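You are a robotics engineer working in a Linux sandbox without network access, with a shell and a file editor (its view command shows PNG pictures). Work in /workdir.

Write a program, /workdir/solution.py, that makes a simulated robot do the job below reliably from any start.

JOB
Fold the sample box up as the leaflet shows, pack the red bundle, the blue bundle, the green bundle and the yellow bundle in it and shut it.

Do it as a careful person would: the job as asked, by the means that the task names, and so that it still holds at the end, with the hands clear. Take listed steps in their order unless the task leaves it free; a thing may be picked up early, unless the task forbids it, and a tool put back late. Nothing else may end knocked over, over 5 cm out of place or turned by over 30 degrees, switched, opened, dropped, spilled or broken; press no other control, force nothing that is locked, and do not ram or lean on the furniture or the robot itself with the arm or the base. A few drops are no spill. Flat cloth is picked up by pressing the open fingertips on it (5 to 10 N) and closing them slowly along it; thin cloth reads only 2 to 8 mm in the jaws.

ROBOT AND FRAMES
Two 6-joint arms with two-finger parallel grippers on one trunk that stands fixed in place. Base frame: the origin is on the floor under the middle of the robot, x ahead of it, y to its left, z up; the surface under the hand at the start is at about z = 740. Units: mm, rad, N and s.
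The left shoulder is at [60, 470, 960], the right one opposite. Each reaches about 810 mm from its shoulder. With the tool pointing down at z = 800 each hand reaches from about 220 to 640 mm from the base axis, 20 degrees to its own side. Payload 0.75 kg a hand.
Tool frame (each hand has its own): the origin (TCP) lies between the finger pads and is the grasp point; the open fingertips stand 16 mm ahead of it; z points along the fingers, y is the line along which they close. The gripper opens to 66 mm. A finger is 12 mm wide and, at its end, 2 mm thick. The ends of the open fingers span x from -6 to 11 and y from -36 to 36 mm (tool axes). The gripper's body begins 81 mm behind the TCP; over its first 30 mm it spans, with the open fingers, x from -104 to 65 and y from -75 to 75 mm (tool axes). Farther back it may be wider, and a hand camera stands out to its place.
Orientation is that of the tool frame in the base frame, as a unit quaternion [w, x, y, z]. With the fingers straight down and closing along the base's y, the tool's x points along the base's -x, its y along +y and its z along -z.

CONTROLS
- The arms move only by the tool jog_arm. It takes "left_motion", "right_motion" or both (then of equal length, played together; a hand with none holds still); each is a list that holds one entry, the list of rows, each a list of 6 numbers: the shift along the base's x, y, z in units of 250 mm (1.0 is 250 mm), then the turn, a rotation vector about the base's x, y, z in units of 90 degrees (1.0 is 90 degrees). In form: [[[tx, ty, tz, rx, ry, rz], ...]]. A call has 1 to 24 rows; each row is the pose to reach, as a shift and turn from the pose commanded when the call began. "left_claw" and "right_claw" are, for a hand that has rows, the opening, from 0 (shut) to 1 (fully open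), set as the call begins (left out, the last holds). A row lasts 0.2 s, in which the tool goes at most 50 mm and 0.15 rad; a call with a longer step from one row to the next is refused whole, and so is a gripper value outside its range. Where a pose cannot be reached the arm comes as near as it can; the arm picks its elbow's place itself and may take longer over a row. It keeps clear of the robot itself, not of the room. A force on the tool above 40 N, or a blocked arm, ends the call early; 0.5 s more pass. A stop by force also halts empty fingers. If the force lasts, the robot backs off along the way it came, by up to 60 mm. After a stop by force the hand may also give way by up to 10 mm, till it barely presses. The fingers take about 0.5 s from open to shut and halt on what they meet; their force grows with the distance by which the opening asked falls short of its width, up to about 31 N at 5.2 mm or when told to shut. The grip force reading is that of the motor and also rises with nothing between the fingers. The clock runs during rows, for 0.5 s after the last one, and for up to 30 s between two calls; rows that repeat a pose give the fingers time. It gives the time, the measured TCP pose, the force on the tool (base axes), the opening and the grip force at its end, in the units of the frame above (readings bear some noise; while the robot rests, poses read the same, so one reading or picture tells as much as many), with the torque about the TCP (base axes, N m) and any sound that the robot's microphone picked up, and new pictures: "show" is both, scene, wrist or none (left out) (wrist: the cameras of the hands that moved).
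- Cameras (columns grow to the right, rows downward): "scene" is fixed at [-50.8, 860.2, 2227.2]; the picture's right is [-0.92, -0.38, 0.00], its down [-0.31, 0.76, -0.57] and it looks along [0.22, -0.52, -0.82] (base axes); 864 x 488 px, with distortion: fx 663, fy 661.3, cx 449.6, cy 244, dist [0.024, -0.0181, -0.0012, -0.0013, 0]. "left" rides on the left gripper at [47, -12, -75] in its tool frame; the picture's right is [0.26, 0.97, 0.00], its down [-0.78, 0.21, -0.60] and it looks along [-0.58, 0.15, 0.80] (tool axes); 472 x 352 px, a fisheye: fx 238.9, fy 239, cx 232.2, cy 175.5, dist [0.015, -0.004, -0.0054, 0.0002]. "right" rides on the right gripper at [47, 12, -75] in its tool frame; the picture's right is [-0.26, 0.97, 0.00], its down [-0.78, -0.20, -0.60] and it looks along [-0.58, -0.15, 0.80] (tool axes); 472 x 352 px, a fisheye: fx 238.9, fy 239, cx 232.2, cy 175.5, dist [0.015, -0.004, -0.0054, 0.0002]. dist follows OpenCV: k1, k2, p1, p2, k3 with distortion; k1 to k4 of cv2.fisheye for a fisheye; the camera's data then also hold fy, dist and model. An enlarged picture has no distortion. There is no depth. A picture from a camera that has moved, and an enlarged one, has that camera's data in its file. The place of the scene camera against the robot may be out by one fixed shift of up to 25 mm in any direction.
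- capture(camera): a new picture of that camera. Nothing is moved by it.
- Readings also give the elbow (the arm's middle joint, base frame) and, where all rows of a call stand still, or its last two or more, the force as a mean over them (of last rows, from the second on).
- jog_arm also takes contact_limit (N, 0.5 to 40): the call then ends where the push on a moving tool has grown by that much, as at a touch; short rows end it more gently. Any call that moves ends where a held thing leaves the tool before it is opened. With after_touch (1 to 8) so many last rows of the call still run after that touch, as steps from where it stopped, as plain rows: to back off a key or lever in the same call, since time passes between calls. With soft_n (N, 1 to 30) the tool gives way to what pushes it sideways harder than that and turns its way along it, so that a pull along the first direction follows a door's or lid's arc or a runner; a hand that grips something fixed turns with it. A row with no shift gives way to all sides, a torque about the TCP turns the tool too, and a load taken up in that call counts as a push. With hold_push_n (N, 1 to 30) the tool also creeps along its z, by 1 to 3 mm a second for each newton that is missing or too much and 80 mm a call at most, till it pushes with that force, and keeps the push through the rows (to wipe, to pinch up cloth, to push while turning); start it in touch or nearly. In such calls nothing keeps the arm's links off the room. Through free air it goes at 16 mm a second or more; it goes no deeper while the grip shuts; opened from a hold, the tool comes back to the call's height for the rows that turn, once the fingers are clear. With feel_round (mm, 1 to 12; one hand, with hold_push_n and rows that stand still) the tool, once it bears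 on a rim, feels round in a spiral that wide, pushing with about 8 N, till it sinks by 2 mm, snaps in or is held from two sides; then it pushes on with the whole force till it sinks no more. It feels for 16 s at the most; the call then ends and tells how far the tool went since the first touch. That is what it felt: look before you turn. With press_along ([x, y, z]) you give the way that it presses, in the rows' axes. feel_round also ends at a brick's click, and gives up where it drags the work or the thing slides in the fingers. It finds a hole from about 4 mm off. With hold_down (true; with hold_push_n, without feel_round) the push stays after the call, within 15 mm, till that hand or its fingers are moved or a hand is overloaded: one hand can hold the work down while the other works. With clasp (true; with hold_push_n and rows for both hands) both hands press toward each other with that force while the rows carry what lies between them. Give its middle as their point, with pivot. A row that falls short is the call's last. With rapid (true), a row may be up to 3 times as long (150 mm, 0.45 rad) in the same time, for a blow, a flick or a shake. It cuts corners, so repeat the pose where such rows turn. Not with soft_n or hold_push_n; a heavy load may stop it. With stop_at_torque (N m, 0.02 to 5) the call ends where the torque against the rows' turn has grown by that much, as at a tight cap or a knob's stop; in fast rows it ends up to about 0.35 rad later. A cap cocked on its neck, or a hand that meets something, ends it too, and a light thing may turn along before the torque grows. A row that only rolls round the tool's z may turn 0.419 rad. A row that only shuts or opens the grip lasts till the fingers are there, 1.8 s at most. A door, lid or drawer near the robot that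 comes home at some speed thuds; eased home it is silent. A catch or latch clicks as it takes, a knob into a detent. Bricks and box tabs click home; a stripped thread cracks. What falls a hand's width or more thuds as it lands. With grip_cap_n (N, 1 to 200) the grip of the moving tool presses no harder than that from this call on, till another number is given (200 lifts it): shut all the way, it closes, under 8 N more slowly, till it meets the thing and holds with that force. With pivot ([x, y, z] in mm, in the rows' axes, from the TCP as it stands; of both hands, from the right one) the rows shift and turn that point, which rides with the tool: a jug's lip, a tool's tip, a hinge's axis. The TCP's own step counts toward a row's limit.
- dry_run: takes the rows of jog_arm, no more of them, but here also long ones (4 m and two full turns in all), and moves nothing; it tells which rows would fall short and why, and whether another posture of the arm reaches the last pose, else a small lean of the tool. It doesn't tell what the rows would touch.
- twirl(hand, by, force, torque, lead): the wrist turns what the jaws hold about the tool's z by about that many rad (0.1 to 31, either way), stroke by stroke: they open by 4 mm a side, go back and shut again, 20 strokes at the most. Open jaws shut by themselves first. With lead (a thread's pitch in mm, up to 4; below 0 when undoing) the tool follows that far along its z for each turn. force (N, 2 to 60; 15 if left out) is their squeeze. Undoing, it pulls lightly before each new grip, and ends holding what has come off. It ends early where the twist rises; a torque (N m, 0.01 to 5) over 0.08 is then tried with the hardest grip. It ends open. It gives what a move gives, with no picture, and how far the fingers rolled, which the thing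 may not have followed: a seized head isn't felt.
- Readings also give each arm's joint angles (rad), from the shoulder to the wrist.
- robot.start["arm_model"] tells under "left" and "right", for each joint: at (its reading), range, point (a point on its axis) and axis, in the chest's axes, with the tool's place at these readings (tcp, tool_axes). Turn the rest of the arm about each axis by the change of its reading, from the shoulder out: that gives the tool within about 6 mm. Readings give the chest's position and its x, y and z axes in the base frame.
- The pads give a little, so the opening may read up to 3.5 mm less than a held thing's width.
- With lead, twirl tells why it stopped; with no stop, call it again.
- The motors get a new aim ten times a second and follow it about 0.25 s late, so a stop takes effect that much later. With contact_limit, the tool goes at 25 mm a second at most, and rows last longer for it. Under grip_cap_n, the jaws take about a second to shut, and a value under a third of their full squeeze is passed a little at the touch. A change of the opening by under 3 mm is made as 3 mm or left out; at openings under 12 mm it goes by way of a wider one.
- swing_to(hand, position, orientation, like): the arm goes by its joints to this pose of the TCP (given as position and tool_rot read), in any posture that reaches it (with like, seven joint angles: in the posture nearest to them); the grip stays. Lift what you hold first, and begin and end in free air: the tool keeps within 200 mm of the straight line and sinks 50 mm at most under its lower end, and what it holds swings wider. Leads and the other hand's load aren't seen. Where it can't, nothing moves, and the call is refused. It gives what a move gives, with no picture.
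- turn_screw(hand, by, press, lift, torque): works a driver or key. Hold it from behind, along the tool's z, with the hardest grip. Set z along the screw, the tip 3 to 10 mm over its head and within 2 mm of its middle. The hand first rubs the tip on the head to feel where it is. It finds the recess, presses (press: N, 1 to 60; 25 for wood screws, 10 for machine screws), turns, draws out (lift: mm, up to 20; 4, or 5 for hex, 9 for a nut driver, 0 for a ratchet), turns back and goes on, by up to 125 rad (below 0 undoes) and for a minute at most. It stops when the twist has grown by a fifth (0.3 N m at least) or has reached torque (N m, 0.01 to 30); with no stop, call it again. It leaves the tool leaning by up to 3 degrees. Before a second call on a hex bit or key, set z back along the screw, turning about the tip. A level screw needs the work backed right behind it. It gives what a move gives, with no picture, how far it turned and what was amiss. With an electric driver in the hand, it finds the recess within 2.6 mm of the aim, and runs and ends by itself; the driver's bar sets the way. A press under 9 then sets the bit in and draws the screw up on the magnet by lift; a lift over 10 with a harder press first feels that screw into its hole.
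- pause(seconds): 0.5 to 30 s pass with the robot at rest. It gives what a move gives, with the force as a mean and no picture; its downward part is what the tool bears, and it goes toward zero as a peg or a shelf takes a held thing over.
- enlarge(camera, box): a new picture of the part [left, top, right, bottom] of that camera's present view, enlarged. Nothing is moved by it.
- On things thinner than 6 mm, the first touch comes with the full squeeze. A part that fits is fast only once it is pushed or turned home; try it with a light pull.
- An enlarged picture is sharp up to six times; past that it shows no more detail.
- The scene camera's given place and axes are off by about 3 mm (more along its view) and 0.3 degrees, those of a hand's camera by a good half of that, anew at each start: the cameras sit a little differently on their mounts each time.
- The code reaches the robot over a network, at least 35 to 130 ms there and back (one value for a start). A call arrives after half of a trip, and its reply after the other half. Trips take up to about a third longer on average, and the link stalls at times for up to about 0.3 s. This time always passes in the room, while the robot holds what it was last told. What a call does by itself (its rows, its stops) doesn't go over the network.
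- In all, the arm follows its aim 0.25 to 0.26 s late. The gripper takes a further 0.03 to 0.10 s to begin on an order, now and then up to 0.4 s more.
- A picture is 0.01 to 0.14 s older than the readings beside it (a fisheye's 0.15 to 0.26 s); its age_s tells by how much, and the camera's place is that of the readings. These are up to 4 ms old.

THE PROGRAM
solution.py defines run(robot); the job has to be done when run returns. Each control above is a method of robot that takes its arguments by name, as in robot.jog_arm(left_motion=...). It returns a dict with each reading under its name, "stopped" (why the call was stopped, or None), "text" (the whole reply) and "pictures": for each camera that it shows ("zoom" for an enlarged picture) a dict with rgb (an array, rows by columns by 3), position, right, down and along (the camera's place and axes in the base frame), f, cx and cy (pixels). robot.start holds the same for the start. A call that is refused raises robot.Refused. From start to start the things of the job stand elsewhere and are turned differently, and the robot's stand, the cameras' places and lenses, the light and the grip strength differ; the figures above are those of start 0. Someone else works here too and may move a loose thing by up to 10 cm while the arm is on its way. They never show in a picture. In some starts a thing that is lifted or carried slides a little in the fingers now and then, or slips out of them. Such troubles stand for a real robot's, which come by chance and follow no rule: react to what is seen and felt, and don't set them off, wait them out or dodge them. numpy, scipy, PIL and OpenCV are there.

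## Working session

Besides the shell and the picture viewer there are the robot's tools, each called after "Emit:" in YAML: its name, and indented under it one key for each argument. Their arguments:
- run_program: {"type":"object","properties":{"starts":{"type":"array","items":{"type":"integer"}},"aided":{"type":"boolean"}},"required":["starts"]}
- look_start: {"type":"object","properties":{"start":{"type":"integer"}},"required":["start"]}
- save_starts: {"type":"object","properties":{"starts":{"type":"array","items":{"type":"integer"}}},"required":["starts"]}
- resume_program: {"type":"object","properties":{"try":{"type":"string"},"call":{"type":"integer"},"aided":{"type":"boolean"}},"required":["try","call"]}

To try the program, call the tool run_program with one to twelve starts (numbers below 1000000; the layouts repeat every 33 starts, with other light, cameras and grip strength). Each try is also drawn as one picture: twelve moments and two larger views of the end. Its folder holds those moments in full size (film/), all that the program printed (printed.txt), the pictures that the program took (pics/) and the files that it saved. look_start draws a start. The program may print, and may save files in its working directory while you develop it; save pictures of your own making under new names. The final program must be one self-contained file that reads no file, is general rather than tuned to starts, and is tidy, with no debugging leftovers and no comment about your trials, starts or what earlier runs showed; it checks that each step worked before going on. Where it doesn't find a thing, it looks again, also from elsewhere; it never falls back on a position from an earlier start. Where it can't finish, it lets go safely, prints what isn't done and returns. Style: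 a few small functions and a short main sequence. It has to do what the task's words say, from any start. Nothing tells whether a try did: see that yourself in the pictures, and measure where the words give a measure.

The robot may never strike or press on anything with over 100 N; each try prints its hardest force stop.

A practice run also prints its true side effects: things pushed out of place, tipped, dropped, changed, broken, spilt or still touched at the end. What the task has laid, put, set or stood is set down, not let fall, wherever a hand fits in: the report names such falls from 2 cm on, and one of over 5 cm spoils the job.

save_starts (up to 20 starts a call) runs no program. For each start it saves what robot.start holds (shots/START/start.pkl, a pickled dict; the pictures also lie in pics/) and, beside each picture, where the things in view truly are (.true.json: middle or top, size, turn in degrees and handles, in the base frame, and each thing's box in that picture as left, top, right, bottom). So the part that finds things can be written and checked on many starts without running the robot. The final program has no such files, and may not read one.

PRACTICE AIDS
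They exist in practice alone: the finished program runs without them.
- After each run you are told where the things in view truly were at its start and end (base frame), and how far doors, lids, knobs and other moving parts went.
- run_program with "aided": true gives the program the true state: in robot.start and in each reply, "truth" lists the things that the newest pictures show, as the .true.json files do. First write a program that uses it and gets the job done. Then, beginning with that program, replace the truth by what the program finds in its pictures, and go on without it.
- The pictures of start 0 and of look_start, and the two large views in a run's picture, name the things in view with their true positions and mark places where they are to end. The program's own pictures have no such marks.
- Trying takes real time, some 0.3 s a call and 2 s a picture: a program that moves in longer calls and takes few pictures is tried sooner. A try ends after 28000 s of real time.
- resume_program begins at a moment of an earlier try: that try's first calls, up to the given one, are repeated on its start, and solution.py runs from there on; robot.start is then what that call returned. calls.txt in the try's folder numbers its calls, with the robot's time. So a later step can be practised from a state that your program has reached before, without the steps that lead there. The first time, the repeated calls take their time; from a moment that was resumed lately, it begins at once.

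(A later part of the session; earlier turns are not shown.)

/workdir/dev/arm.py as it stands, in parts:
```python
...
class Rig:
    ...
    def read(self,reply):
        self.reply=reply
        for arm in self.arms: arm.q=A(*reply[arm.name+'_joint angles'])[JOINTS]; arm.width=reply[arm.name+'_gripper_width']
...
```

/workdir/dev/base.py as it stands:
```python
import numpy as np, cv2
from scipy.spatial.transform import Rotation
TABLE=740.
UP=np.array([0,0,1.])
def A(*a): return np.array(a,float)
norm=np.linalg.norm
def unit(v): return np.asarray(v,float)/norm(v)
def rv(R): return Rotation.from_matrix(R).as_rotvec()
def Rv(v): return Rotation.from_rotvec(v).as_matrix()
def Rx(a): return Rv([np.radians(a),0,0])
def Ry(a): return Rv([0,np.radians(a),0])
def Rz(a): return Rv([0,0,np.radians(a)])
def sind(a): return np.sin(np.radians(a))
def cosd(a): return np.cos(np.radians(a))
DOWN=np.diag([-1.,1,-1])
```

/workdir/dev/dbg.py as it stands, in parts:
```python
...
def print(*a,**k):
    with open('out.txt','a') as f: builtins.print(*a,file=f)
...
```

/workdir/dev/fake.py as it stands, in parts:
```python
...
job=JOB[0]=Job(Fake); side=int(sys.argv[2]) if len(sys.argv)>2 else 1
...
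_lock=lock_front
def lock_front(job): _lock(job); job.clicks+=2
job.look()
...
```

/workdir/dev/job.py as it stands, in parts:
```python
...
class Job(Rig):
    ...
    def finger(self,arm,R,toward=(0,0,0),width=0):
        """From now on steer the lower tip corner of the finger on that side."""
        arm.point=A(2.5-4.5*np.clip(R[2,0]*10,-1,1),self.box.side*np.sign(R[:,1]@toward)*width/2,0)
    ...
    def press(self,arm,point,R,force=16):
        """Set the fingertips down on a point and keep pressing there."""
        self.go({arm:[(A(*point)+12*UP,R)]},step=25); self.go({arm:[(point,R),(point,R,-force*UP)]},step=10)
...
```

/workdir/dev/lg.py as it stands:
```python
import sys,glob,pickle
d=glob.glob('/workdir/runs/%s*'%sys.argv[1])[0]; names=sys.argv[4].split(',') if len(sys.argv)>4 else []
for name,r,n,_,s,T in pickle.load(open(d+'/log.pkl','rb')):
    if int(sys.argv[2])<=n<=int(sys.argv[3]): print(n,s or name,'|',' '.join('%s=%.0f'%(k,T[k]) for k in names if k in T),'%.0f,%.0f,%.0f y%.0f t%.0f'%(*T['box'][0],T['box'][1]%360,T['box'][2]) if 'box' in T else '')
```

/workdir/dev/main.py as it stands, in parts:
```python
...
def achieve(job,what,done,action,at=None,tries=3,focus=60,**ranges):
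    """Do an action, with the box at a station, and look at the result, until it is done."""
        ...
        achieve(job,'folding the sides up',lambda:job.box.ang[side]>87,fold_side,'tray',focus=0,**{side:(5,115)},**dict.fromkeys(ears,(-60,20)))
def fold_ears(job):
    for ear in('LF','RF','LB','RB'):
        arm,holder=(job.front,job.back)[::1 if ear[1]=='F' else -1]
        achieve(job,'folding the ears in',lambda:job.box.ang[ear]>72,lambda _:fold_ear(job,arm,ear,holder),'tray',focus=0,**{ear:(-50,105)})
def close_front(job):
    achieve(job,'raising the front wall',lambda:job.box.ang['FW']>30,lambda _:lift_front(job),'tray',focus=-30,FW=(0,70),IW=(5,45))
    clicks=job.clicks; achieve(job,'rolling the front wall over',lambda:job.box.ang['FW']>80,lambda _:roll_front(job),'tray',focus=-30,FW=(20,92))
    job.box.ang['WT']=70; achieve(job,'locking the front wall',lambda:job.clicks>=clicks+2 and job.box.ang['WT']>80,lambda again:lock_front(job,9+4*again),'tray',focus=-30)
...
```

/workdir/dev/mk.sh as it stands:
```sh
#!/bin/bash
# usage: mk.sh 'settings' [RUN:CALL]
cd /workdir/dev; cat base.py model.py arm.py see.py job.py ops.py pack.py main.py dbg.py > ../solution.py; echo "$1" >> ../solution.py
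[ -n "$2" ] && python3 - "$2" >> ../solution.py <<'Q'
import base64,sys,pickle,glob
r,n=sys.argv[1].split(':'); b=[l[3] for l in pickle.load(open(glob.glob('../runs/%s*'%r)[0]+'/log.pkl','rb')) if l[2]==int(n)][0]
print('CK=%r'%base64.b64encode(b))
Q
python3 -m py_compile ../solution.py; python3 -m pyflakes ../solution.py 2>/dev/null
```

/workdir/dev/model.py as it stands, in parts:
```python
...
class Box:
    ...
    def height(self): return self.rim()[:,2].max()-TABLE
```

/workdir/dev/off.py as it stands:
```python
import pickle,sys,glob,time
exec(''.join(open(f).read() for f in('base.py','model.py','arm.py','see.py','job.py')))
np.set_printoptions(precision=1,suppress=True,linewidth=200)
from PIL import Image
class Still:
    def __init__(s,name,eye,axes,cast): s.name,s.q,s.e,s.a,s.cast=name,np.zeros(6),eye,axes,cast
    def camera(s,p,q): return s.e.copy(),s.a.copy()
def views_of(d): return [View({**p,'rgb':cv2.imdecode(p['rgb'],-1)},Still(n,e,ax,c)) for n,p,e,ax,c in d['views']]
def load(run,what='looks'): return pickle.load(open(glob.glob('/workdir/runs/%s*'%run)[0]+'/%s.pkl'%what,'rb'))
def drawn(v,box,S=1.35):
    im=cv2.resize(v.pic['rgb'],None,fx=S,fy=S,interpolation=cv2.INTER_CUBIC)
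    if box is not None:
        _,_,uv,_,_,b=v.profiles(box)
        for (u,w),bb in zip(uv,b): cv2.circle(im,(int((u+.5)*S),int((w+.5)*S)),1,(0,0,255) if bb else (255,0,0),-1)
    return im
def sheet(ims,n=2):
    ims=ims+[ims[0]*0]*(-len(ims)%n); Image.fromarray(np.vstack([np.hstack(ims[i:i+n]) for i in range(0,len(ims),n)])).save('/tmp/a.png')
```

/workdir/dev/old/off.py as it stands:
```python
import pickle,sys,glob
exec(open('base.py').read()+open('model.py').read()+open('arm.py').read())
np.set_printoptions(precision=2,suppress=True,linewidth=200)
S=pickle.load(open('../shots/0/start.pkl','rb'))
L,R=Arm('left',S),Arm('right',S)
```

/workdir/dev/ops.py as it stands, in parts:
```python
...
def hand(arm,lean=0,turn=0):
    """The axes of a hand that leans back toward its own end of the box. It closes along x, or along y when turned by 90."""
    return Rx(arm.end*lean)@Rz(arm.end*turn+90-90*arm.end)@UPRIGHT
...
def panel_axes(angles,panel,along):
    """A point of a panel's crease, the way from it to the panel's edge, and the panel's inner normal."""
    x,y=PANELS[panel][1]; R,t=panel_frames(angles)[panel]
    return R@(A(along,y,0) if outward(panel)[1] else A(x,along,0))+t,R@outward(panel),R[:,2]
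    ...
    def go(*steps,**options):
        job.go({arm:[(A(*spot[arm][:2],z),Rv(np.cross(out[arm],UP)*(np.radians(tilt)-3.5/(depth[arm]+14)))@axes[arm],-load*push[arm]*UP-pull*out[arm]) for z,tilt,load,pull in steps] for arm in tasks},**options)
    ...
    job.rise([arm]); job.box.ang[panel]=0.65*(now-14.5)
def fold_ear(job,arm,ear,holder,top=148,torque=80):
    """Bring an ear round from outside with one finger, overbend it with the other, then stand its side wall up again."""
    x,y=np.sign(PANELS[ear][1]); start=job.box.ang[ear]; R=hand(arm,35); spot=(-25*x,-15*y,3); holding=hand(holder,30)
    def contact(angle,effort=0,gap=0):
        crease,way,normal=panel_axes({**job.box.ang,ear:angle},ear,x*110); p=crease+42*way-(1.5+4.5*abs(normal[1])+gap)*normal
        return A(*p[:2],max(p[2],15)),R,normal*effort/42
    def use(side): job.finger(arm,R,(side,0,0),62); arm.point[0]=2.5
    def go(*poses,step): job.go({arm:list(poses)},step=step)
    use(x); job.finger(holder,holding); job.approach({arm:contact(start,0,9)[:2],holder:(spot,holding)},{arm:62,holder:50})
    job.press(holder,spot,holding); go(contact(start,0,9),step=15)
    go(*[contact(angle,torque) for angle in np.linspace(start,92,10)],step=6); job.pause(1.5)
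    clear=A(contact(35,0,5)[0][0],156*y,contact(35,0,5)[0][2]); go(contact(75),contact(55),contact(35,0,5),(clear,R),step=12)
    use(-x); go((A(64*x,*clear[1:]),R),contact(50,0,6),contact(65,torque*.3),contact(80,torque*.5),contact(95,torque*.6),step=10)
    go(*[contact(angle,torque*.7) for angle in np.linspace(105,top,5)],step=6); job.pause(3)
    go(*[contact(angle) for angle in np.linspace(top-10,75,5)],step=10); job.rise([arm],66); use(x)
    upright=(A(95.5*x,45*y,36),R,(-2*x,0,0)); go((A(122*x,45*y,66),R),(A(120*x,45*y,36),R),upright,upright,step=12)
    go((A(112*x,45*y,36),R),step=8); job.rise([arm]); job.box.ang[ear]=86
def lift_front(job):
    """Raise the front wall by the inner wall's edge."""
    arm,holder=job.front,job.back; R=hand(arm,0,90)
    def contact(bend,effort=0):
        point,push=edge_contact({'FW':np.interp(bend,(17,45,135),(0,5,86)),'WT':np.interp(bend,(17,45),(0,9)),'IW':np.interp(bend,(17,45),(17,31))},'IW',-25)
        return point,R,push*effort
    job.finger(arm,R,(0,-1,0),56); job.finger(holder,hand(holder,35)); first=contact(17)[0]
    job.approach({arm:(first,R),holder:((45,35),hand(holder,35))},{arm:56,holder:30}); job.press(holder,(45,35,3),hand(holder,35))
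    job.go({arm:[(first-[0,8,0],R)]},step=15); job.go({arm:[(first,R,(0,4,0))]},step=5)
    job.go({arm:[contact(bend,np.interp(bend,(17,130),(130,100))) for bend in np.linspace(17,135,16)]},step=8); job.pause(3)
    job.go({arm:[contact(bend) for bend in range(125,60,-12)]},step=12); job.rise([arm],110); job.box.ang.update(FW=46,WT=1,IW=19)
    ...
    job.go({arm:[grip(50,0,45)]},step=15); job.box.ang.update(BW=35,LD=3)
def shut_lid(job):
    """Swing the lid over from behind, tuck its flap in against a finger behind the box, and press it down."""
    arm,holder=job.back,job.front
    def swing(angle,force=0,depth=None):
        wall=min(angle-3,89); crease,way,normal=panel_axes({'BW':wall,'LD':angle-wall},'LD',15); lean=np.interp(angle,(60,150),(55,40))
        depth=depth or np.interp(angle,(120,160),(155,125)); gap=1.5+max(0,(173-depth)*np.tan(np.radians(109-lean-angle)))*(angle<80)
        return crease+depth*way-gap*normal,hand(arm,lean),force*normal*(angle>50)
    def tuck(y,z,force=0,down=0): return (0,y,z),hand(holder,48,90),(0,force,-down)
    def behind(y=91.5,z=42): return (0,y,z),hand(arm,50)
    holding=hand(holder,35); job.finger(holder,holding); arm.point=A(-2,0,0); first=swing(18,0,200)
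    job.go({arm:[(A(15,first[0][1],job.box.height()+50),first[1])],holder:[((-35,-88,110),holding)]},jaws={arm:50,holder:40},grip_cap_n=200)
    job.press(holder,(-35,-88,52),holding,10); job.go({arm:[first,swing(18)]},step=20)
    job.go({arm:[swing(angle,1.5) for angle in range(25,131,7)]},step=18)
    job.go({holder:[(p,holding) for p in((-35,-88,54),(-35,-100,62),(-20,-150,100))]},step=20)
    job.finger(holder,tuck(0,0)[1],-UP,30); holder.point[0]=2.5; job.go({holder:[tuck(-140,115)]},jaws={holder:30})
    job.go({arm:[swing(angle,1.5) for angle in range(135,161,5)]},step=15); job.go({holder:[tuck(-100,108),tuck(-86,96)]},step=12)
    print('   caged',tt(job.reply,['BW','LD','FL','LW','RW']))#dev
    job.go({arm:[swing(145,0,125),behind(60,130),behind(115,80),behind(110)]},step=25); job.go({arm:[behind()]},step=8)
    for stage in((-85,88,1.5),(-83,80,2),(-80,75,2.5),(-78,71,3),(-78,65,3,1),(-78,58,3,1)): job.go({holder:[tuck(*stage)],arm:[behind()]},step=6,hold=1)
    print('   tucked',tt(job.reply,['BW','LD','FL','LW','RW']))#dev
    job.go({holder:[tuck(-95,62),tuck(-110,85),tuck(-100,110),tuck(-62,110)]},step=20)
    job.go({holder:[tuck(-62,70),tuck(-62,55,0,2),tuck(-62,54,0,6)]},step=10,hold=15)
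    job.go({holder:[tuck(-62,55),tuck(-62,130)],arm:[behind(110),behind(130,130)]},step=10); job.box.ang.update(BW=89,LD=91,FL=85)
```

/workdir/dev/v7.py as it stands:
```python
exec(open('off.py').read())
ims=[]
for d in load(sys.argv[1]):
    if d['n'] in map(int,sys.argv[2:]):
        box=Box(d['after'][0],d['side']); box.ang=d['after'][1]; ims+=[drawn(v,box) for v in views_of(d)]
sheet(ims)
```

```bash
cd /workdir/dev && python3 lg.py 062_start0 274 293 FW,WT,IW | cut -c1-150; python3 lg.py 062_start0 358 365 WT,BW,LD,RW | cut -c1-200;  python3 lg.py 062_start23 360 368 WT,BW,LD,RW | cut -c1-200; python3 - <<'E'
import pickle
for s in (0,23,28):
    L=pickle.load(open(f'/workdir/runs/062_start{s}/log.pkl','rb')); last=None; o=[]
    for l in L:
        w=l[5].get('WT')
        if w is not None and l[2]>255 and(last is None or abs(w-last)>1.5): o.append(f'{l[2]}:{w:.0f}'); last=w
    print(s,*o)
E
```

```text
274 l -24.3,-87.9,98.9 e 0.7,-0.4,-1.1 F 9,-9,0 w34   | FW=90 WT=70 IW=108 398,54,742 y181 t0
275 l -23.6,-88.2,24.7 e 1.4,-0.7,-1.3 F -2,1,3 w34   | FW=90 WT=70 IW=108 398,54,742 y181 t0
276 l -23.4,-88.5,22.4 e 1.6,-1.0,-3.6 F -2,2,4 w10   | FW=90 WT=70 IW=109 398,56,741 y181 t0
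277 l -23.1,-88.7,21.5 e 1.9,-1.2,-2.5 F 1,-1,15 w10   | FW=90 WT=70 IW=109 398,56,741 y181 t0
278 l -22.3,-89.0,12.7 e 2.7,-1.5,-7.3 F -3,3,16 w10   | FW=90 WT=70 IW=109 398,56,741 y181 t0
279 l -19.8,-90.0,2.5 e 5.2,-2.5,-11.5 F -5,5,16 w9   | FW=90 WT=75 IW=105 397,57,741 y181 t0
280 l -19.7,-89.9,2.5 e 5.3,-2.4,-7.5 F -1,2,-0 w9   | FW=90 WT=76 IW=105 397,56,742 y181 t0
281 l -19.8,-89.3,2.5 e 5.2,-1.8,-7.5 F -1,2,-1 w25   | FW=90 WT=76 IW=103 397,56,742 y181 t0
282 l -23.1,-86.2,77.7 e 1.9,1.3,-2.3 F 1,-0,-6 w25   | FW=90 WT=76 IW=103 397,56,742 y181 t0
283 l 0.3,-88.7,77.2 e 0.3,-1.2,-2.8 F -10,10,-3 w60   | FW=90 WT=76 IW=103 397,56,742 y181 t0
284 l 1.3,-88.6,59.3 e 1.3,-1.1,-0.7 F -0,1,3 w60   | FW=90 WT=76 IW=103 397,56,742 y181 t0
285 l 2.7,-89.2,51.2 e 2.7,-1.7,-0.8 F 4,-5,12 w60   | FW=90 WT=82 IW=97 397,56,742 y181 t0
286 l 2.4,-88.4,50.2 e 2.4,-0.9,-1.8 F -2,3,22 w60   | FW=90 WT=89 IW=90 397,56,742 y181 t0
287 l 2.4,-88.4,50.2 e 2.4,-0.9,-1.8 F 1,-0,28 w60   | FW=90 WT=89 IW=90 397,56,742 y181 t0
288 l 2.0,-89.1,51.0 e 2.0,-1.6,-1.0 F 8,-8,7 w60   | FW=90 WT=89 IW=90 397,56,742 y181 t0
289 l 0.8,-84.4,93.1 e 0.8,0.6,-1.9 F 1,0,-5 w60  r -50.0,118.4,148.1 e -2.2,0.8,-1.9 F 4,2,0 w66   | FW=89 WT=89 IW=90 397,56,742 y181 t0
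290 l -53.3,-175.9,148.7 e -0.3,-2.0,-1.3 F -10,7,-2 w66  r 53.0,115.3,146.6 e 0.1,1.3,-3.4 F -9,-10,-1 w66   | FW=89 WT=89 IW=90 397,56,742 y181 t0
291 l 47.4,-176.0,150.4 e 0.4,0.0,0.4 F -9,6,-0 w66  r -46.6,117.4,149.7 e 0.5,1.4,-0.3 F 13,11,-1 w66   | FW=89 WT=89 IW=90 397,56,742 y181 t0
292 l 0.6,-15.1,98.1 e 0.6,-0.1,-1.9 F 8,-8,1 w0  r 0.5,230.2,97.6 e 0.5,0.2,-2.4 F -9,-6,-3 w0   | FW=89 WT=89 IW=90 397,56,742 y181 t0
293 l 1.2,-15.1,10.7 e 1.2,-0.1,-2.3 F -2,1,4 w0  r 3.0,231.5,11.1 e 3.0,1.5,-1.9 F -1,-2,4 w0   | FW=89 WT=89 IW=90 397,56,742 y181 t0
358 l -11.3,-11.3,98.4 e -1.3,-1.3,-1.6 F 9,-8,2 w50  r 91.7,233.2,99.5 e -0.4,1.2,-0.5 F -7,-4,-3 w30   | WT=89 LD=-0 RW=92 387,20,742 y180 t0
359 l -11.6,-11.8,13.5 e -1.6,-1.8,-1.5 F 5,-6,4 w50   | WT=89 BW=0 RW=92 387,20,742 y180 t0
360 l -12.4,-10.1,1.9 e -2.4,-0.1,-1.1 F 1,-3,24 w50   | WT=89 BW=0 RW=92 388,19,741 y180 t0
361 r 95.9,234.2,15.8 e 3.8,2.2,-2.7 F 2,1,5 w30   | WT=89 LD=-0 RW=92 388,19,741 y180 t0
362 r 94.7,234.2,14.7 e 2.6,2.2,-3.8 F 1,2,4 w2   | WT=89 LD=0 RW=90 387,19,741 y180 t0
363 r 95.9,87.5,117.1 e 3.8,26.8,-20.4 F -8,-17,-3 w2   | WT=77 LD=84 RW=89 387,19,748 y179 t4
364 l -13.3,-11.1,8.3 e 0.0,0.0,0.0 F 0,1,0 w62  r 96.7,89.1,116.9 e 0.8,1.6,-0.2 F -2,-6,-3 w30   | WT=77 BW=2 386,20,741 y181 t0
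365 l -13.6,-12.3,97.6 e -0.3,-1.1,-2.4 F 1,-1,-6 w62  r 96.6,88.9,117.8 e 0.7,1.4,0.7 F -2,-5,-2 w30   | WT=77 RW=89 386,20,741 y181 t0
360 l -11.2,-12.8,99.5 e -1.2,-2.8,-0.5 F 9,-8,2 w50  r 91.1,234.5,98.8 e -1.0,2.5,-1.2 F -6,-7,-4 w30   | WT=89 LD=0 RW=99 389,19,741 y182 t0
361 l -13.1,-10.1,16.2 e -3.1,-0.1,1.2 F 1,0,3 w50   | WT=89 BW=-0 RW=99 389,19,741 y182 t0
362 l -12.5,-10.5,5.2 e -2.5,-0.5,2.2 F 1,-2,24 w50   | WT=89 BW=0 RW=99 390,18,741 y181 t0
363 r 94.9,236.2,15.9 e 2.8,4.2,-2.6 F 3,2,6 w30   | WT=89 LD=-0 RW=99 390,18,741 y181 t0
364 r 92.3,235.6,16.5 e 0.2,3.6,-2.0 F 0,2,4 w2   | WT=89 LD=-0 RW=89 390,18,741 y181 t0
365 r 90.2,64.3,138.0 e -1.9,3.6,0.4 F 7,20,2 w2   | WT=82 BW=86 LD=12 RW=90 390,18,741 y181 t0
366 pause | WT=82 BW=87 LD=12 RW=90 390,18,741 y181 t0
367 r 90.8,152.7,127.2 e -1.3,-1.4,0.5 F -8,-12,-2 w2   | WT=82 LD=14 RW=90 390,18,741 y181 t0
368 r 93.3,154.5,126.8 e 1.2,0.4,0.1 F -6,-9,-2 w30   | WT=82 LD=5 RW=90 390,18,741 y181 t0
0 256:42 257:79 258:76 259:96 264:94 265:88 266:92 268:71 279:75 285:82 286:89 363:77
23 256:70 259:74 261:76 265:83 266:88 365:82
28 256:70 257:75 258:81 266:90 343:79
```

```bash
cd /workdir/dev && python3 lg.py 062_start23 433 456 WT,BW,LD,FL,LW,RW | cut -c1-200; ls ../runs/062_start23 ../runs/062_start23/film; cat sheet.py; ls ../runs/057_start22; tail -30 ../runs/057_start22/out.txt | cut -c1-200
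```

```text
433 l 46.3,-146.5,244.1 e -0.6,-0.5,0.1 F -9,7,1 w66  r -47.5,145.8,244.0 e -0.5,-0.2,0.0 F 12,10,-4 w66   | WT=82 BW=33 LD=5 FL=54 LW=97 RW=90 389,22,741 y182 t0
434 l -34.5,-89.0,109.3 e 0.5,-1.0,-0.7 F 9,-5,2 w40  r 15.3,331.0,222.4 e 0.3,1.4,-1.1 F -1,-1,3 w50   | WT=82 LD=5 FL=54 389,22,741 y182 t0
435 l -34.1,-89.8,63.4 e 0.9,-1.8,-0.6 F -1,1,4 w40   | WT=82 LD=5 FL=54 389,22,741 y182 t0
436 l -34.2,-89.0,51.9 e 0.8,-1.0,-0.1 F 1,-0,19 w39   | WT=82 LD=5 FL=54 389,22,741 y182 t0
437 r 16.8,291.5,46.1 e 1.8,0.6,-2.1 F 6,1,6 w50   | WT=82 LD=5 FL=54 LW=97 RW=90 389,22,741 y182 t0
438 r 17.9,59.4,200.2 e 2.9,60.6,35.7 F 8,9,-1 w50   | WT=82 LD=15 FL=54 LW=97 RW=90 389,22,742 y182 t0
439 r 16.8,-3.0,163.6 e 1.8,-1.8,-0.9 F 8,10,2 w50   | WT=82 LD=41 FL=54 LW=97 RW=90 389,22,741 y182 t0
440 l -20.1,-149.8,99.7 e -0.1,0.2,-0.3 F -9,6,-4 w40   | WT=82 LD=41 FL=54 LW=97 RW=90 389,22,741 y182 t0
441 l -0.1,-139.7,114.2 e -0.1,0.3,-0.8 F -8,4,-4 w30   | WT=82 LD=41 FL=54 LW=97 RW=90 390,23,742 y182 t0
442 r 16.6,-25.2,93.7 e 1.6,-0.8,-0.9 F 2,3,4 w50   | WT=82 BW=90 LD=72 FL=54 LW=97 RW=90 390,23,741 y182 t0
443 l 1.0,-85.7,94.9 e 1.0,0.3,-1.1 F 7,-4,4 w30   | WT=82 LD=73 FL=54 LW=97 RW=90 390,23,741 y182 t0
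444 r 0.9,111.9,39.8 e 0.9,1.9,-2.2 F 6,6,4 w50   | WT=82 BW=90 LD=72 FL=55 390,23,741 y182 t0
445 r -1.3,94.9,39.2 e -1.3,3.4,-2.8 F 6,7,4 w50   | WT=82 BW=90 LD=72 FL=60 390,24,741 y182 t0
446 l -1.7,-83.5,90.2 e -1.7,1.6,2.2 F 3,-5,5 w30  r -3.3,93.9,40.4 e -3.3,2.4,-1.6 F 4,6,5 w50   | WT=82 BW=90 LD=73 FL=74 390,24,741 y181 t0
447 l -1.5,-82.1,81.7 e -1.5,1.0,1.7 F 4,-8,6 w30  r -3.3,93.9,40.4 e -3.3,2.4,-1.6 F 4,6,5 w50   | WT=82 BW=90 LD=77 FL=80 390,24,741 y181 t0
448 l -2.1,-80.5,78.6 e -2.1,-0.5,3.6 F 8,-12,10 w30  r -6.8,97.3,40.1 e -6.8,5.8,-1.9 F 3,7,4 w50   | WT=82 BW=86 LD=81 FL=76 391,24,741 y181 t0
449 l -4.2,-79.0,78.6 e -4.3,-1.0,7.6 F 9,-15,12 w30  r -8.1,99.2,38.7 e -8.1,7.7,-3.3 F 2,8,5 w50   | WT=82 BW=86 LD=81 FL=75 392,22,741 y181 t0
450 l -7.1,-77.3,76.5 e -7.1,0.7,11.5 F 10,-16,19 w29  r -10.3,101.9,37.6 e -10.3,10.4,-4.4 F 2,9,4 w50   | WT=82 BW=86 LD=82 FL=74 395,19,741 y180 t0
451 l -8.8,-75.8,76.1 e -8.8,2.2,18.1 F 12,-17,24 w28  r -12.5,103.9,37.3 e -12.5,12.4,-4.7 F 1,10,4 w50   | WT=82 BW=86 LD=82 FL=74 396,17,741 y180 t0
452 l -1.5,-64.5,110.1 e -1.5,-2.5,0.1 F 8,-7,2 w30   | WT=82 BW=66 LD=51 FL=69 RW=90 397,42,741 y181 t0
453 l 4.6,-66.5,41.4 e 4.6,-4.5,-12.6 F -2,1,3 w30   | WT=82 BW=61 LD=49 397,48,741 y181 t0
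454 l 1.4,-61.8,129.1 e 1.4,0.2,-0.9 F 0,-1,-6 w30  r 2.0,129.8,126.8 e 2.0,-0.2,-3.2 F -8,-5,-6 w50   | WT=82 BW=51 LD=48 FL=61 LW=96 RW=90 397,48,741 y181 t0
455 l -0.9,-50.7,140.8 e 1.6,1.3,-0.3 F 0,0,-6 w30  r 2.2,131.3,125.1 e 2.2,-0.0,-3.4 F -7,-6,-6 w50   | WT=82 BW=51 LD=48 FL=61 LW=96 RW=90 397,48,741 y181 t0
456 l -53.4,-144.0,148.6 e -0.3,-0.1,-1.4 F -12,7,-1 w66  r 52.6,145.0,149.0 e -0.5,1.0,-1.0 F 7,9,-1 w66   | WT=82 BW=51 LD=48 FL=61 LW=96 RW=90 397,48,741 y181 t0
../runs/062_start23:
calls.txt
film
film.png
log.pkl
looks.pkl
out.txt
pics
printed.txt
solution.py
views.pkl

../runs/062_start23/film:
00_0s.png
01_41s.png
02_78s.png
03_114s.png
04_166s.png
05_234s.png
06_328s.png
07_452s.png
08_631s.png
09_742s.png
10_876s.png
11_1016s.png
import sys,glob
from PIL import Image
d=sorted(glob.glob('/workdir/runs/*'))[-int(sys.argv[4]) if len(sys.argv)>4 else -1]
fs=sorted(glob.glob(d+'/pics/*'+sys.argv[1]+'.png'),key=lambda f:int(f.split('/')[-1].split('_')[0]))
fs=eval('fs['+sys.argv[2]+']'); n=int(sys.argv[3]); ims=[Image.open(f) for f in fs]; w=1280//n; h=w*ims[0].size[1]//ims[0].size[0]
S=Image.new('RGB',(w*n,h*((len(ims)+n-1)//n)))
for i,im in enumerate(ims): S.paste(im.resize((w,h)),(i%n*w,i//n*h))
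S.save('/tmp/a.png'); print([f.split('/')[-1] for f in fs])
calls.txt
film
film.png
log.pkl
out.txt
pics
printed.txt
solution.py
407 l -10.1,-10.3,105.5 e -1.1,-0.3,-4.5 F 1,-1,-6 w50  r 94.4,110.7,212.3 e 1.3,0.1,-2.3 F 0,-1,-6 w30   | BW=34 FL=64 LB=87 LD=-1 RB=89 RW=89 400,29,741 y180 t0
408 l -34.2,-89.0,109.3 e 0.8,-1.0,-0.7 F -11,8,-4 w40  r 15.1,329.5,214.1 e 0.1,-0.1,-0.4 F 8,-1,1 w50   | FL=64 LB=87 LD=-1 LW=96 RB=89 RW=89 400,29,741 y180 t0
409 l -34.0,-89.4,61.9 e 1.0,-1.4,-0.1 F -3,2,2 w40   | BW=34 FL=64 LB=87 LD=-1 RB=89 RW=89 400,29,741 y180 t0
410 l -33.9,-89.2,51.0 e 1.0,-1.2,-1.0 F -2,0,17 w40   | BW=34 FL=64 LB=87 LD=-1 RB=89 RW=89 400,29,741 y180 t0
411 r 15.7,290.7,47.0 e 0.7,-0.2,-1.2 F 5,1,5 w50   | BW=34 FL=64 LB=87 LD=-1 LW=96 RW=89 400,29,741 y180 t0
412 r 15.9,60.2,200.6 e 0.9,61.4,36.2 F 4,5,1 w50   | BW=90 FL=64 LB=90 LD=12 LW=96 RW=89 400,29,742 y180 t0
413 r 15.7,-3.7,163.6 e 0.7,-2.5,-0.8 F 6,8,2 w50   | BW=90 FL=64 LD=40 LW=96 RB=90 RW=89 400,29,742 y180 t0
414 l -19.2,-149.7,98.6 e 0.8,0.3,-1.4 F -9,6,-5 w40   | BW=90 FL=64 LD=39 LW=96 RB=90 RW=89 400,31,742 y180 t0
415 l -0.4,-140.2,114.3 e -0.4,-0.2,-0.7 F -10,4,-5 w30   | BW=90 FL=64 LD=39 LW=96 RB=90 RW=89 400,32,742 y180 t0
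416 r 17.5,-25.4,94.0 e 2.5,-0.9,-0.7 F 3,3,3 w50   | BW=90 FL=64 LD=71 LW=96 RB=90 RW=89 400,32,741 y180 t0
417 l -0.9,-86.4,95.0 e -0.9,-0.4,-1.0 F 10,-7,4 w30   | BW=90 FL=64 LD=72 LW=96 RB=90 RW=89 400,32,741 y180 t0
BW=90 FL=64 LD=72 LW=96 RB=90 RW=89 400,32,741 y180 t0
419 r -0.3,111.4,40.5 e -0.3,1.4,-1.5 F 6,5,5 w50   | BW=90 FL=64 LB=90 LD=71 LW=96 RB=90 RW=89 400,31,741 y180 t0
420 r -0.7,92.3,40.7 e -0.7,0.8,-1.3 F 7,7,4 w50   | BW=90 FL=64 LB=90 LD=71 LW=96 RB=90 RW=89 400,31,741 y180 t0
421 l -2.8,-84.0,89.2 e -2.8,1.0,1.2 F 5,-6,5 w30  r -2.0,92.7,40.7 e -2.0,1.2,-1.3 F 7,6,5 w50   | BW=90 FL=72 LB=90 LD=73 LW=96 RB=90 RW=89 401,30,741 y-180 t0
422 l -2.4,-83.2,80.7 e -2.4,-0.2,0.7 F 4,-8,4 w30  r -2.4,93.0,40.7 e -2.4,1.5,-1.3 F 6,7,4 w50   | BW=89 FL=78 LB=90 LD=77 LW=96 RB=90 RW=89 402,30,741 y-180 t0
423 l -2.0,-80.9,75.1 e -2.0,-0.9,0.1 F 7,-9,5 w30  r -4.6,95.2,40.5 e -4.6,3.7,-1.5 F 5,7,4 w50   | BW=87 FL=87 LB=89 LD=80 LW=96 RB=89 RW=89 402,30,741 y-179 t0
424 l -2.0,-78.8,72.1 e -2.0,-0.7,1.1 F 7,-10,5 w30  r -4.3,95.4,39.5 e -4.3,3.9,-2.5 F 5,7,3 w50   | BW=87 FL=96 LB=89 LD=80 LW=96 RB=89 RW=89 402,30,741 y-179 t0
425 l -1.0,-77.2,64.8 e -1.0,0.8,-0.2 F 4,-6,5 w30  r -4.3,95.4,39.5 e -4.3,3.9,-2.5 F 4,7,4 w50   | BW=86 FL=102 LB=89 LD=80 LW=96 RB=89 RW=89 402,30,741 y-179 t0
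426 l 0.1,-77.2,56.6 e 0.1,0.8,-1.4 F 7,-8,4 w29  r -4.6,95.2,39.8 e -4.6,3.7,-2.2 F 5,6,4 w50   | BW=86 FL=104 LB=89 LD=83 LW=96 RB=89 RW=89 400,30,741 y-179 t0
427 l 0.8,-62.3,108.8 e 0.8,-0.3,-1.2 F 7,-6,2 w29  r -1.8,92.8,39.8 e -1.8,1.3,-2.2 F 5,4,2 w50   | BW=86 FL=91 LB=89 LD=83 LW=96 RB=89 RW=89 398,33,742 y-179 t0
BW=86 FL=91 LB=89 LD=83 LW=96 RB=89 RW=89 398,33,742 y-179 t0
429 l 2.5,-65.2,45.8 e 2.5,-3.2,-7.2 F 1,-1,11 w29   | BW=88 FL=85 LB=90 LD=95 LW=95 RB=90 398,33,741 y-179 t0
BW=88 FL=85 LB=90 LD=95 LW=95 RB=90 398,33,741 y-179 t0
431 l 1.9,-62.5,128.2 e 1.9,-0.5,-1.8 F 0,-1,-7 w31  r 1.2,130.1,127.2 e 1.2,0.1,-2.8 F -8,-6,-6 w50   | BW=88 FL=85 LB=90 LD=95 LW=95 RB=90 397,33,742 y-179 t0
BW=88 FL=85 LB=90 LD=95 LW=95 RB=90 397,33,742 y-179 t0
BW=88 FL=85 LB=90 LD=95 LW=95 RB=90 397,33,742 y-179 t0
BW=88 FL=85 LB=90 LD=95 LW=95 RB=90 397,33,742 y-179 t0 436
wall 72 calls 436
```

```bash
cd /workdir/dev && python3 v7.py 062_start0 349
```

```text
(no output)
```

View /tmp/a.png

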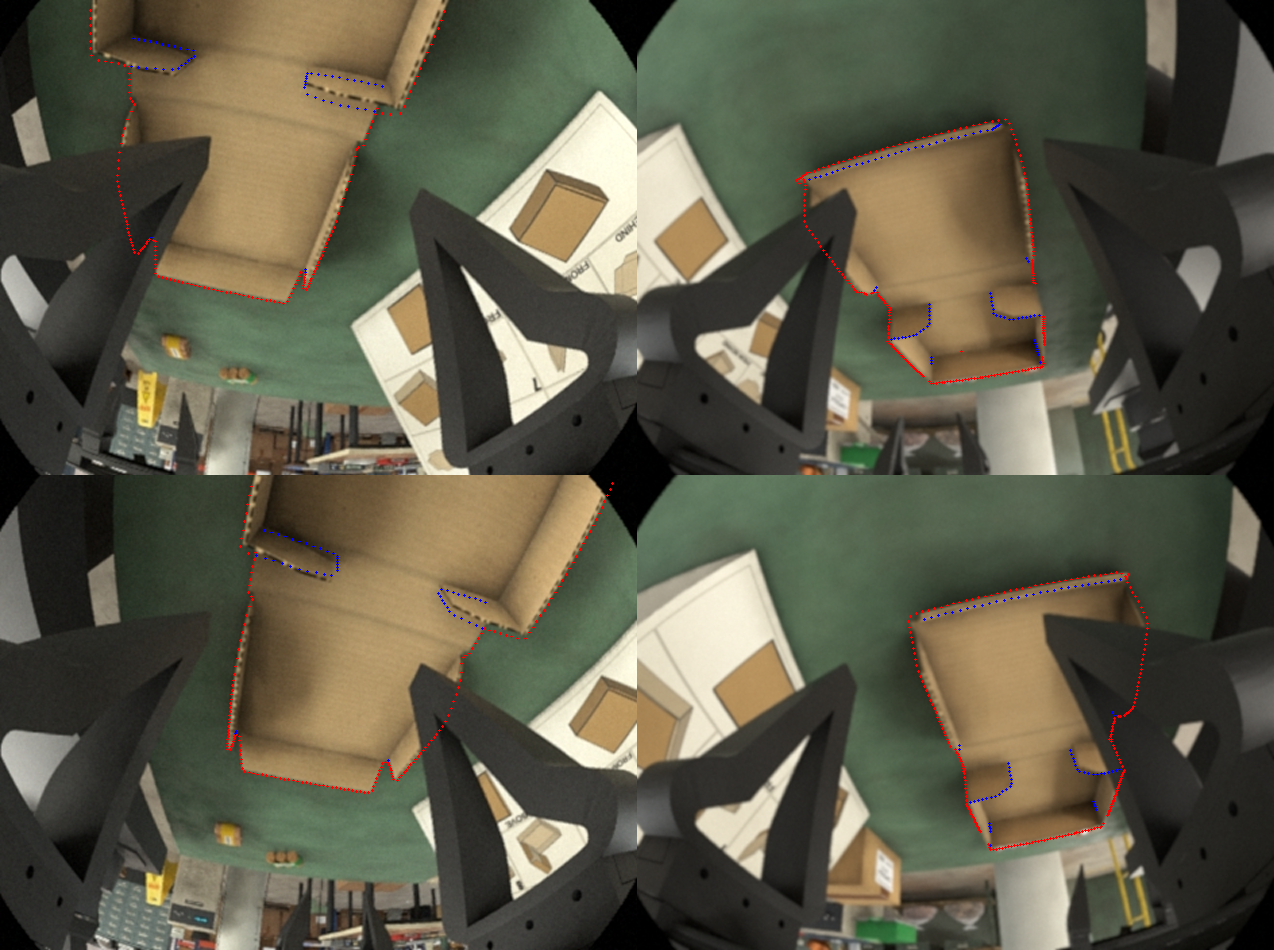

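```bash
cd /workdir/dev && python3 - <<'E'
def sub(f,a,b,n=1):
    s=open(f).read(); assert s.count(a)>=1,(f,a); open(f,'w').write(s.replace(a,b) if n==0 else s.replace(a,b,n))
s=open('ops.py').read(); i=s.index('def shut_lid')
s=s[:i]+'''def shut_lid(job,bend=110):
    """Swing the lid over from behind, tuck its flap in against a finger behind the box, and press it down."""
    arm,holder=job.back,job.front; start=max(18,job.box.ang['BW']+job.box.ang['LD']-25); rest=np.clip(job.box.ang['FL']-4,55,70)
    def swing(angle,force=0,depth=None):
        wall=min(angle-3,89); crease,way,normal=panel_axes({'BW':wall,'LD':angle-wall},'LD',15); lean=np.interp(angle,(60,150),(55,40))
        depth=depth or np.interp(angle,(120,160),(155,125)); gap=1.5+max(0,(173-depth)*np.tan(np.radians(109-lean-angle)))*(angle<80)
        return crease+depth*way-gap*normal,hand(arm,lean),force*normal*(angle>50)
    tucking=hand(holder,48,90)
    def tuck(ajar,angle,force=0,gap=0):
        crease,way,normal=panel_axes({'BW':90,'LD':90-ajar,'FL':angle},'FL',0)
        return crease+26*way-(1.5+gap)*normal,tucking,force*normal
    def behind(y=92.5,z=42,force=0): return (0,y,z),hand(arm,50),(0,-force,0)
    holding=hand(holder,35); job.finger(holder,holding); arm.point=A(-2,0,0); first=swing(start,0,200)
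    job.go({arm:[(A(15,first[0][1],job.box.height()+50),first[1])],holder:[((-35,-88,110),holding)]},jaws={arm:50,holder:40},grip_cap_n=200)
    job.press(holder,(-35,-88,52),holding,10); job.go({arm:[first,swing(start)]},step=20)
    job.go({arm:[swing(angle,1.5) for angle in np.linspace(start+7,130,14)]},step=18)
    job.go({holder:[(p,holding) for p in((-35,-88,54),(-35,-100,62),(-20,-150,100))]},step=20)
    job.finger(holder,tucking,-UP,34); holder.point[0]=2.5; job.go({holder:[((0,-140,120),tucking)]},jaws={holder:34})
    job.go({arm:[swing(angle,1.5) for angle in range(136,157,5)]},step=15); job.go({holder:[tuck(22,rest,0,15),tuck(22,rest,1)]},step=10)
    job.go({arm:[swing(145,0,125),behind(60,130),behind(115,80),behind(110)]},step=25); job.go({arm:[behind()]},step=8)
    for ajar,part in((21,.3),(20,.6),(19,.85),(18,1),(15,1),(12,1),(9,1)):
        job.go({holder:[tuck(ajar,rest+part*(bend-rest),1+5*part)],arm:[behind(force=5*part)]},step=5,hold=1)
    job.go({holder:[tuck(9,92)],arm:[behind()]},step=5); job.go({holder:[(p,tucking) for p in((0,-95,64),(0,-110,85),(0,-100,115))]},step=20)
    flat=hand(holder,0,90); job.finger(holder,flat); job.go({holder:[((0,-77,115),flat)]},jaws={holder:22})
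    job.go({holder:[((0,-77,z),flat,-down*UP) for z,down in((80,0),(52,2),(52,10))]},step=8,hold=12)
    job.go({holder:[((0,-77,z),flat) for z in(54,130)],arm:[behind(110),behind(130,130)]},step=10); job.box.ang.update(BW=89,LD=91,FL=87)
'''
open('ops.py','w').write(s)
sub('ops.py',"holder:((45,35),hand(holder,35))","holder:((45,24),hand(holder,35))",0)
sub('ops.py',"(45,35,3)","(45,24,3)",0)
sub('ops.py',"def fold_ear(job,arm,ear,holder,top=148,torque=80):","def fold_ear(job,arm,ear,holder,top,torque=80):")
sub('ops.py',"job.box.ang[ear]=86","job.box.ang[ear]=0.65*(top-14.5)")
s=open('main.py').read(); i=s.index('def fold_ears'); j=s.index('def close_front')
s=s[:i]+'''def fold_ears(job,ears=('LF','RF','LB','RB'),at='tray'):
    """Fold the ears in; the back ones a little farther, or the back wall would jam under them."""
    for ear in ears:
        arm,holder,top,least=(job.front,job.back,148,72) if ear[1]=='F' else(job.back,job.front,157,83)
        achieve(job,'folding the ears in',lambda:job.box.ang[ear]>least,lambda again:fold_ear(job,arm,ear,holder,top+3*again),at,focus=0,**{ear:(-50,110)})
'''+s[j:]
open('main.py','w').write(s)
E
./mk.sh 'TRUST[0]=0;FIRST[0]=9' 062_start23:433 && python3 fake.py 22 1; python3 fake.py 28 -1 | tail -5
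```

```text
Traceback (most recent call last):
  File "/workdir/dev/fake.py", line 30, in <module>
    for step in STEPS[2:8]: step(job); print(step.__name__,'ok')
                            ~~~~^^^^^
  File "<string>", line 677, in close_front
  File "<string>", line 640, in achieve
  File "<string>", line 677, in <lambda>
TypeError: lock_front() takes 1 positional argument but 2 were given
```

```bash
cd /workdir/dev && sed -i 's/def lock_front(job): _lock(job)/def lock_front(job,s): _lock(job,s)/' fake.py && cat >> fake.py <<'E'
print(open('out.txt').read().count('cannot reach'),'unreachable',*[l for l in open('out.txt') if 'cannot' in l])
E
python3 fake.py 22 1 | uniq -c; python3 fake.py 28 -1 | uniq -c
```

```text
(no output)
```

Emit:
resume_program:
  try: "062_start23"
  call: 433
  aided: true

```text
start 23: the program ran to its end; ended at 1026 s after 33 calls; force stops 1, the hardest at 50 N; side effects: none; picture: runs/063_start23/film.png
truly, at the start (base frame, mm): sample box middle [402.0, 55.0, 741.0], turned 159.0 degrees; bundle middle [690.0, 148.0, 752.0], turned 115.0 degrees; sample box inside top [401.0, 53.0, 743.0], turned 159.0 degrees; bundle middle [560.0, 290.0, 752.0], turned 94.0 degrees; bundle middle [342.0, -419.0, 752.0], turned 167.0 degrees; bundle middle [472.0, -479.0, 752.0], turned 178.0 degrees; sample box left lid wing middle [421.0, -201.0, 741.0], turned to 0.0 degrees (shut 90.0, open 0.0); sample box lid middle [319.0, -157.0, 741.0], turned to 0.0 degrees (shut 90.0, open 0.0); sample box lid flap middle [280.0, -256.0, 741.0], turned to 0.0 degrees (shut 90.0, open 0.0); sample box left back ear middle [472.0, -97.0, 741.0], turned to 0.0 degrees (shut 90.0, open 0.0); sample box back wall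 middle [359.0, -53.0, 741.0], turned to -0.0 degrees (shut 90.0, open 0.0); sample box right lid wing middle [214.0, -119.0, 741.0], turned to 0.0 degrees (shut 90.0, open 0.0); sample box right side middle [289.0, 99.0, 741.0], turned to 0.0 degrees (shut 90.0, open 0.0); sample box right front ear middle [332.0, 208.0, 741.0], turned to -0.0 degrees (shut 90.0, open 0.0); sample box front wall middle [445.0, 163.0, 741.0], turned to -0.0 degrees (shut 90.0, open 0.0); sample box right back ear middle [247.0, -9.0, 741.0], turned to 0.0 degrees (shut 90.0, open 0.0)
truly, at the end (base frame, mm): sample box middle [398.0, 29.0, 741.0], turned -178.0 degrees; bundle middle [439.0, 68.0, 755.0], turned -177.0 degrees; sample box inside top [399.0, 28.0, 743.0], turned -178.0 degrees; bundle middle [357.0, 65.0, 755.0], turned -179.0 degrees; bundle middle [439.0, -5.0, 755.0], turned -178.0 degrees; bundle middle [360.0, -5.0, 755.0], turned -178.0 degrees; sample box lid flap middle [401.0, -46.0, 953.0], turned to 75.2 degrees (shut 90.0, open 0.0); sample box lid middle [402.0, -79.0, 866.0], turned to 47.2 degrees (shut 90.0, open 0.0); sample box left lid wing middle [491.0, -57.0, 866.0], turned to 96.2 degrees (shut 90.0, open 0.0); sample box right lid wing middle [310.0, -63.0, 866.0], turned to 89.6 degrees (shut 90.0, open 0.0); sample box wall top middle [395.0, 118.0, 791.0], turned to 82.4 degrees (shut 90.0, open 0.0); sample box front wall middle [395.0, 121.0, 766.0], turned to 89.5 degrees (shut 90.0, open 0.0); sample box inner wall middle [396.0, 114.0, 767.0], turned to 96.7 degrees (shut 90.0, open 0.0); sample box left back ear middle [471.0, -58.0, 766.0], turned to 87.1 degrees (shut 90.0, open 0.0); sample box back wall middle [402.0, -77.0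, 761.0], turned to 51.5 degrees (shut 90.0, open 0.0); sample box right back ear middle [332.0, -62.0, 767.0], turned to 88.3 degrees (shut 90.0, open 0.0)
truly, parts that move: sample box left lid wing turns from 90 (shut) to 0 (open) degrees: 0 at the start, 0 to 166.2 on the way, 96.2 at the end; sample box lid turns from 90 (shut) to 0 (open) degrees: 0 at the start, 0 to 80.8 on the way, 47.2 at the end; sample box lid flap turns from 90 (shut) to 0 (open) degrees: 0 at the start, 0 to 133.9 on the way, 75.2 at the end; sample box left back ear turns from 90 (shut) to 0 (open) degrees: 0 at the start, -76.7 to 150 on the way, 87.1 at the end; sample box back wall turns from 90 (shut) to 0 (open) degrees: -0 at the start, -0 to 90.5 on the way, 51.5 at the end; sample box right lid wing turns from 90 (shut) to 0 (open) degrees: 0 at the start, 0 to 167.7 on the way, 89.6 at the end; sample box right side turns from 90 (shut) to 0 (open) degrees: 0 at the start, 0 to 156.2 on the way, 88.8 at the end; sample box right front ear turns from 90 (shut) to 0 (open) degrees: -0 at the start, -63.2 to 153.9 on the way, 89.6 at the end
```

```bash
cd /workdir/dev && cat ../runs/063_start23/out.txt | cut -c1-200; python3 lg.py 063_start23 441 466 BW,LD,FL | cut -c1-170; python3 fake.py 22 1 2>&1 | tail -3
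```

```text
   look 436 393,23,181.2 d(4.0,0.8,-0.8) WT=90/82 IW=90/97 FL=64/54
== 9 shut call 436 t 966
436 shutting the lid 0
shutting the lid: stopped in row 10 (left hand): the force on the tool passed its limit at 50 N (the readings are from after the stop); the commanded pose is now the measured one
   look 466 401,32,181.0 d(3.0,2.6,-1.0) BW=35/52 LD=4/47 FL=54/75
FAILED shutting the lid FW=90 WT=82 IW=97 BW=52 LD=47 FL=75 RF=90 RW=90 LB=87 LW=96 398,29,741 y182 t0
wall 71 calls 466 t 1026
441 r 17.4,31.1,190.7 e 2.4,32.3,26.2 F 6,10,0 w50   | LD=24 FL=54 389,22,742 y182 t0
442 r 16.6,-2.1,163.8 e 1.6,-0.9,-0.7 F 7,9,2 w50   | LD=40 FL=54 389,22,741 y182 t0
443 l -19.8,-149.3,99.1 e 0.2,0.7,-0.9 F -8,5,-3 w40   | LD=41 FL=54 389,22,741 y182 t0
444 l 0.1,-139.3,119.2 e 0.1,0.7,-0.8 F -8,4,-4 w34   | LD=40 FL=54 390,24,742 y182 t0
445 r 17.1,-25.0,104.6 e 2.1,-1.1,0.6 F 6,7,5 w50   | BW=90 LD=67 FL=54 390,25,741 y182 t0
446 l 0.5,-91.0,101.4 e 0.5,0.4,-1.0 F 8,-6,3 w34   | LD=68 FL=61 390,25,741 y182 t0
447 r 1.3,110.7,40.3 e 1.3,0.7,-1.7 F 6,6,5 w50   | BW=90 LD=68 FL=61 390,24,741 y182 t0
448 r -0.4,93.6,40.1 e -0.4,1.1,-1.9 F 7,7,3 w50   | BW=90 LD=68 FL=62 390,24,741 y182 t0
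449 l 0.8,-86.6,92.7 e 0.8,1.0,-0.7 F 4,-4,4 w34  r -1.5,93.7,38.9 e -1.5,1.2,-3.1 F 1,5,2 w50   | BW=90 LD=69 FL=76 390,25,741 y182 t0
450 l 2.6,-80.0,85.0 e 2.6,2.1,-1.1 F 7,-8,4 w34  r -0.5,92.4,39.7 e -0.5,-0.1,-2.3 F 7,9,4 w50   | BW=90 LD=68 FL=98 389,25,741 y182 t0
451 l 4.3,-70.1,82.1 e 4.3,6.6,0.9 F 8,-8,3 w36  r 0.8,90.1,39.7 e 0.8,-2.4,-2.3 F 2,7,0 w50   | BW=90 LD=67 FL=120 388,28,741 y182 t0
452 l 5.3,-65.2,81.2 e 5.3,8.3,3.3 F 7,-10,5 w33  r 1.3,88.5,40.7 e 1.3,-4.0,-1.3 F 2,6,3 w50   | BW=90 LD=67 FL=129 388,29,741 y182 t0
453 l 7.1,-64.9,73.1 e 7.1,9.8,3.9 F -1,-1,6 w33  r 2.5,87.5,40.7 e 2.5,-5.0,-1.3 F 2,7,2 w50   | BW=90 LD=70 FL=133 386,30,741 y182 t0
454 l 6.7,-65.7,65.5 e 6.7,9.8,5.0 F -3,-0,4 w34  r 2.5,87.5,40.7 e 2.5,-5.0,-1.3 F 2,6,1 w50   | BW=90 LD=73 FL=134 386,31,741 y182 t0
455 l 7.3,-66.8,57.1 e 7.3,9.0,5.3 F 0,-3,6 w34  r 2.2,87.3,41.0 e 2.2,-5.2,-1.0 F 2,5,2 w50   | BW=90 LD=76 FL=134 386,31,741 y182 t0
456 l 2.1,-81.9,52.8 e 2.1,2.0,0.8 F -8,5,-5 w34  r 1.5,89.9,39.8 e 1.5,-2.6,-2.2 F 3,1,1 w50   | BW=90 LD=78 FL=133 392,45,741 y182 t0
457 l -0.2,-100.5,117.0 e -0.2,-0.5,2.0 F 2,-3,-6 w33   | BW=82 LD=62 FL=120 392,77,741 y182 t0
458 l -0.7,-78.2,115.5 e -0.7,-1.2,0.5 F 9,-10,2 w22   | BW=85 LD=71 FL=79 393,45,741 y182 t0
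459 l -5.8,-71.2,87.0 e -5.8,5.8,35.0 F -1,-0,-1 w22   | BW=86 LD=81 FL=76 399,29,741 y182 t0
460 l -6.7,-71.4,87.0 e -0.9,-0.2,0.0 F -4,3,2 w34  r -0.0,92.0,38.7 e -0.4,-0.3,0.3 F -0,1,0 w62   | BW=87 LD=80 FL=75 399,29,741 y182 t0
461 l -6.0,-71.6,98.2 e -0.2,-0.3,-1.8 F -2,1,-5 w34  r -0.6,91.9,98.9 e -0.9,-0.4,-1.1 F -6,-3,-6 w62   | BW=87 LD=76 FL=75 399,29,741 y182 t0
462 swing_to | BW=87 LD=75 FL=75 399,29,741 y182 t0
463 swing_to | BW=87 LD=75 FL=75 399,29,741 y182 t0
464 l -8.1,-72.1,217.7 e 0.2,-0.8,-2.7 F 1,-0,-5 w34  r -0.1,92.7,218.8 e -0.4,-0.8,-1.6 F 0,0,-7 w62   | BW=52 LD=47 FL=75 398,29,741 y182 t0
465 l -52.6,-144.2,257.0 e 0.4,-0.2,1.6 F 2,-2,-4 w66  r 51.7,144.7,254.3 e -1.3,0.8,-1.1 F 8,9,-4 w66   | BW=52 LD=47 FL=75 398,29,741 y182 t0
466 l 47.6,-145.2,255.8 e 0.5,0.8,0.4 F -7,6,2 w66  r -47.1,147.6,256.8 e -0.0,1.6,1.4 F 12,9,-5 w66   | BW=52 LD=47 FL=75 398,29,741 y182 t0
```

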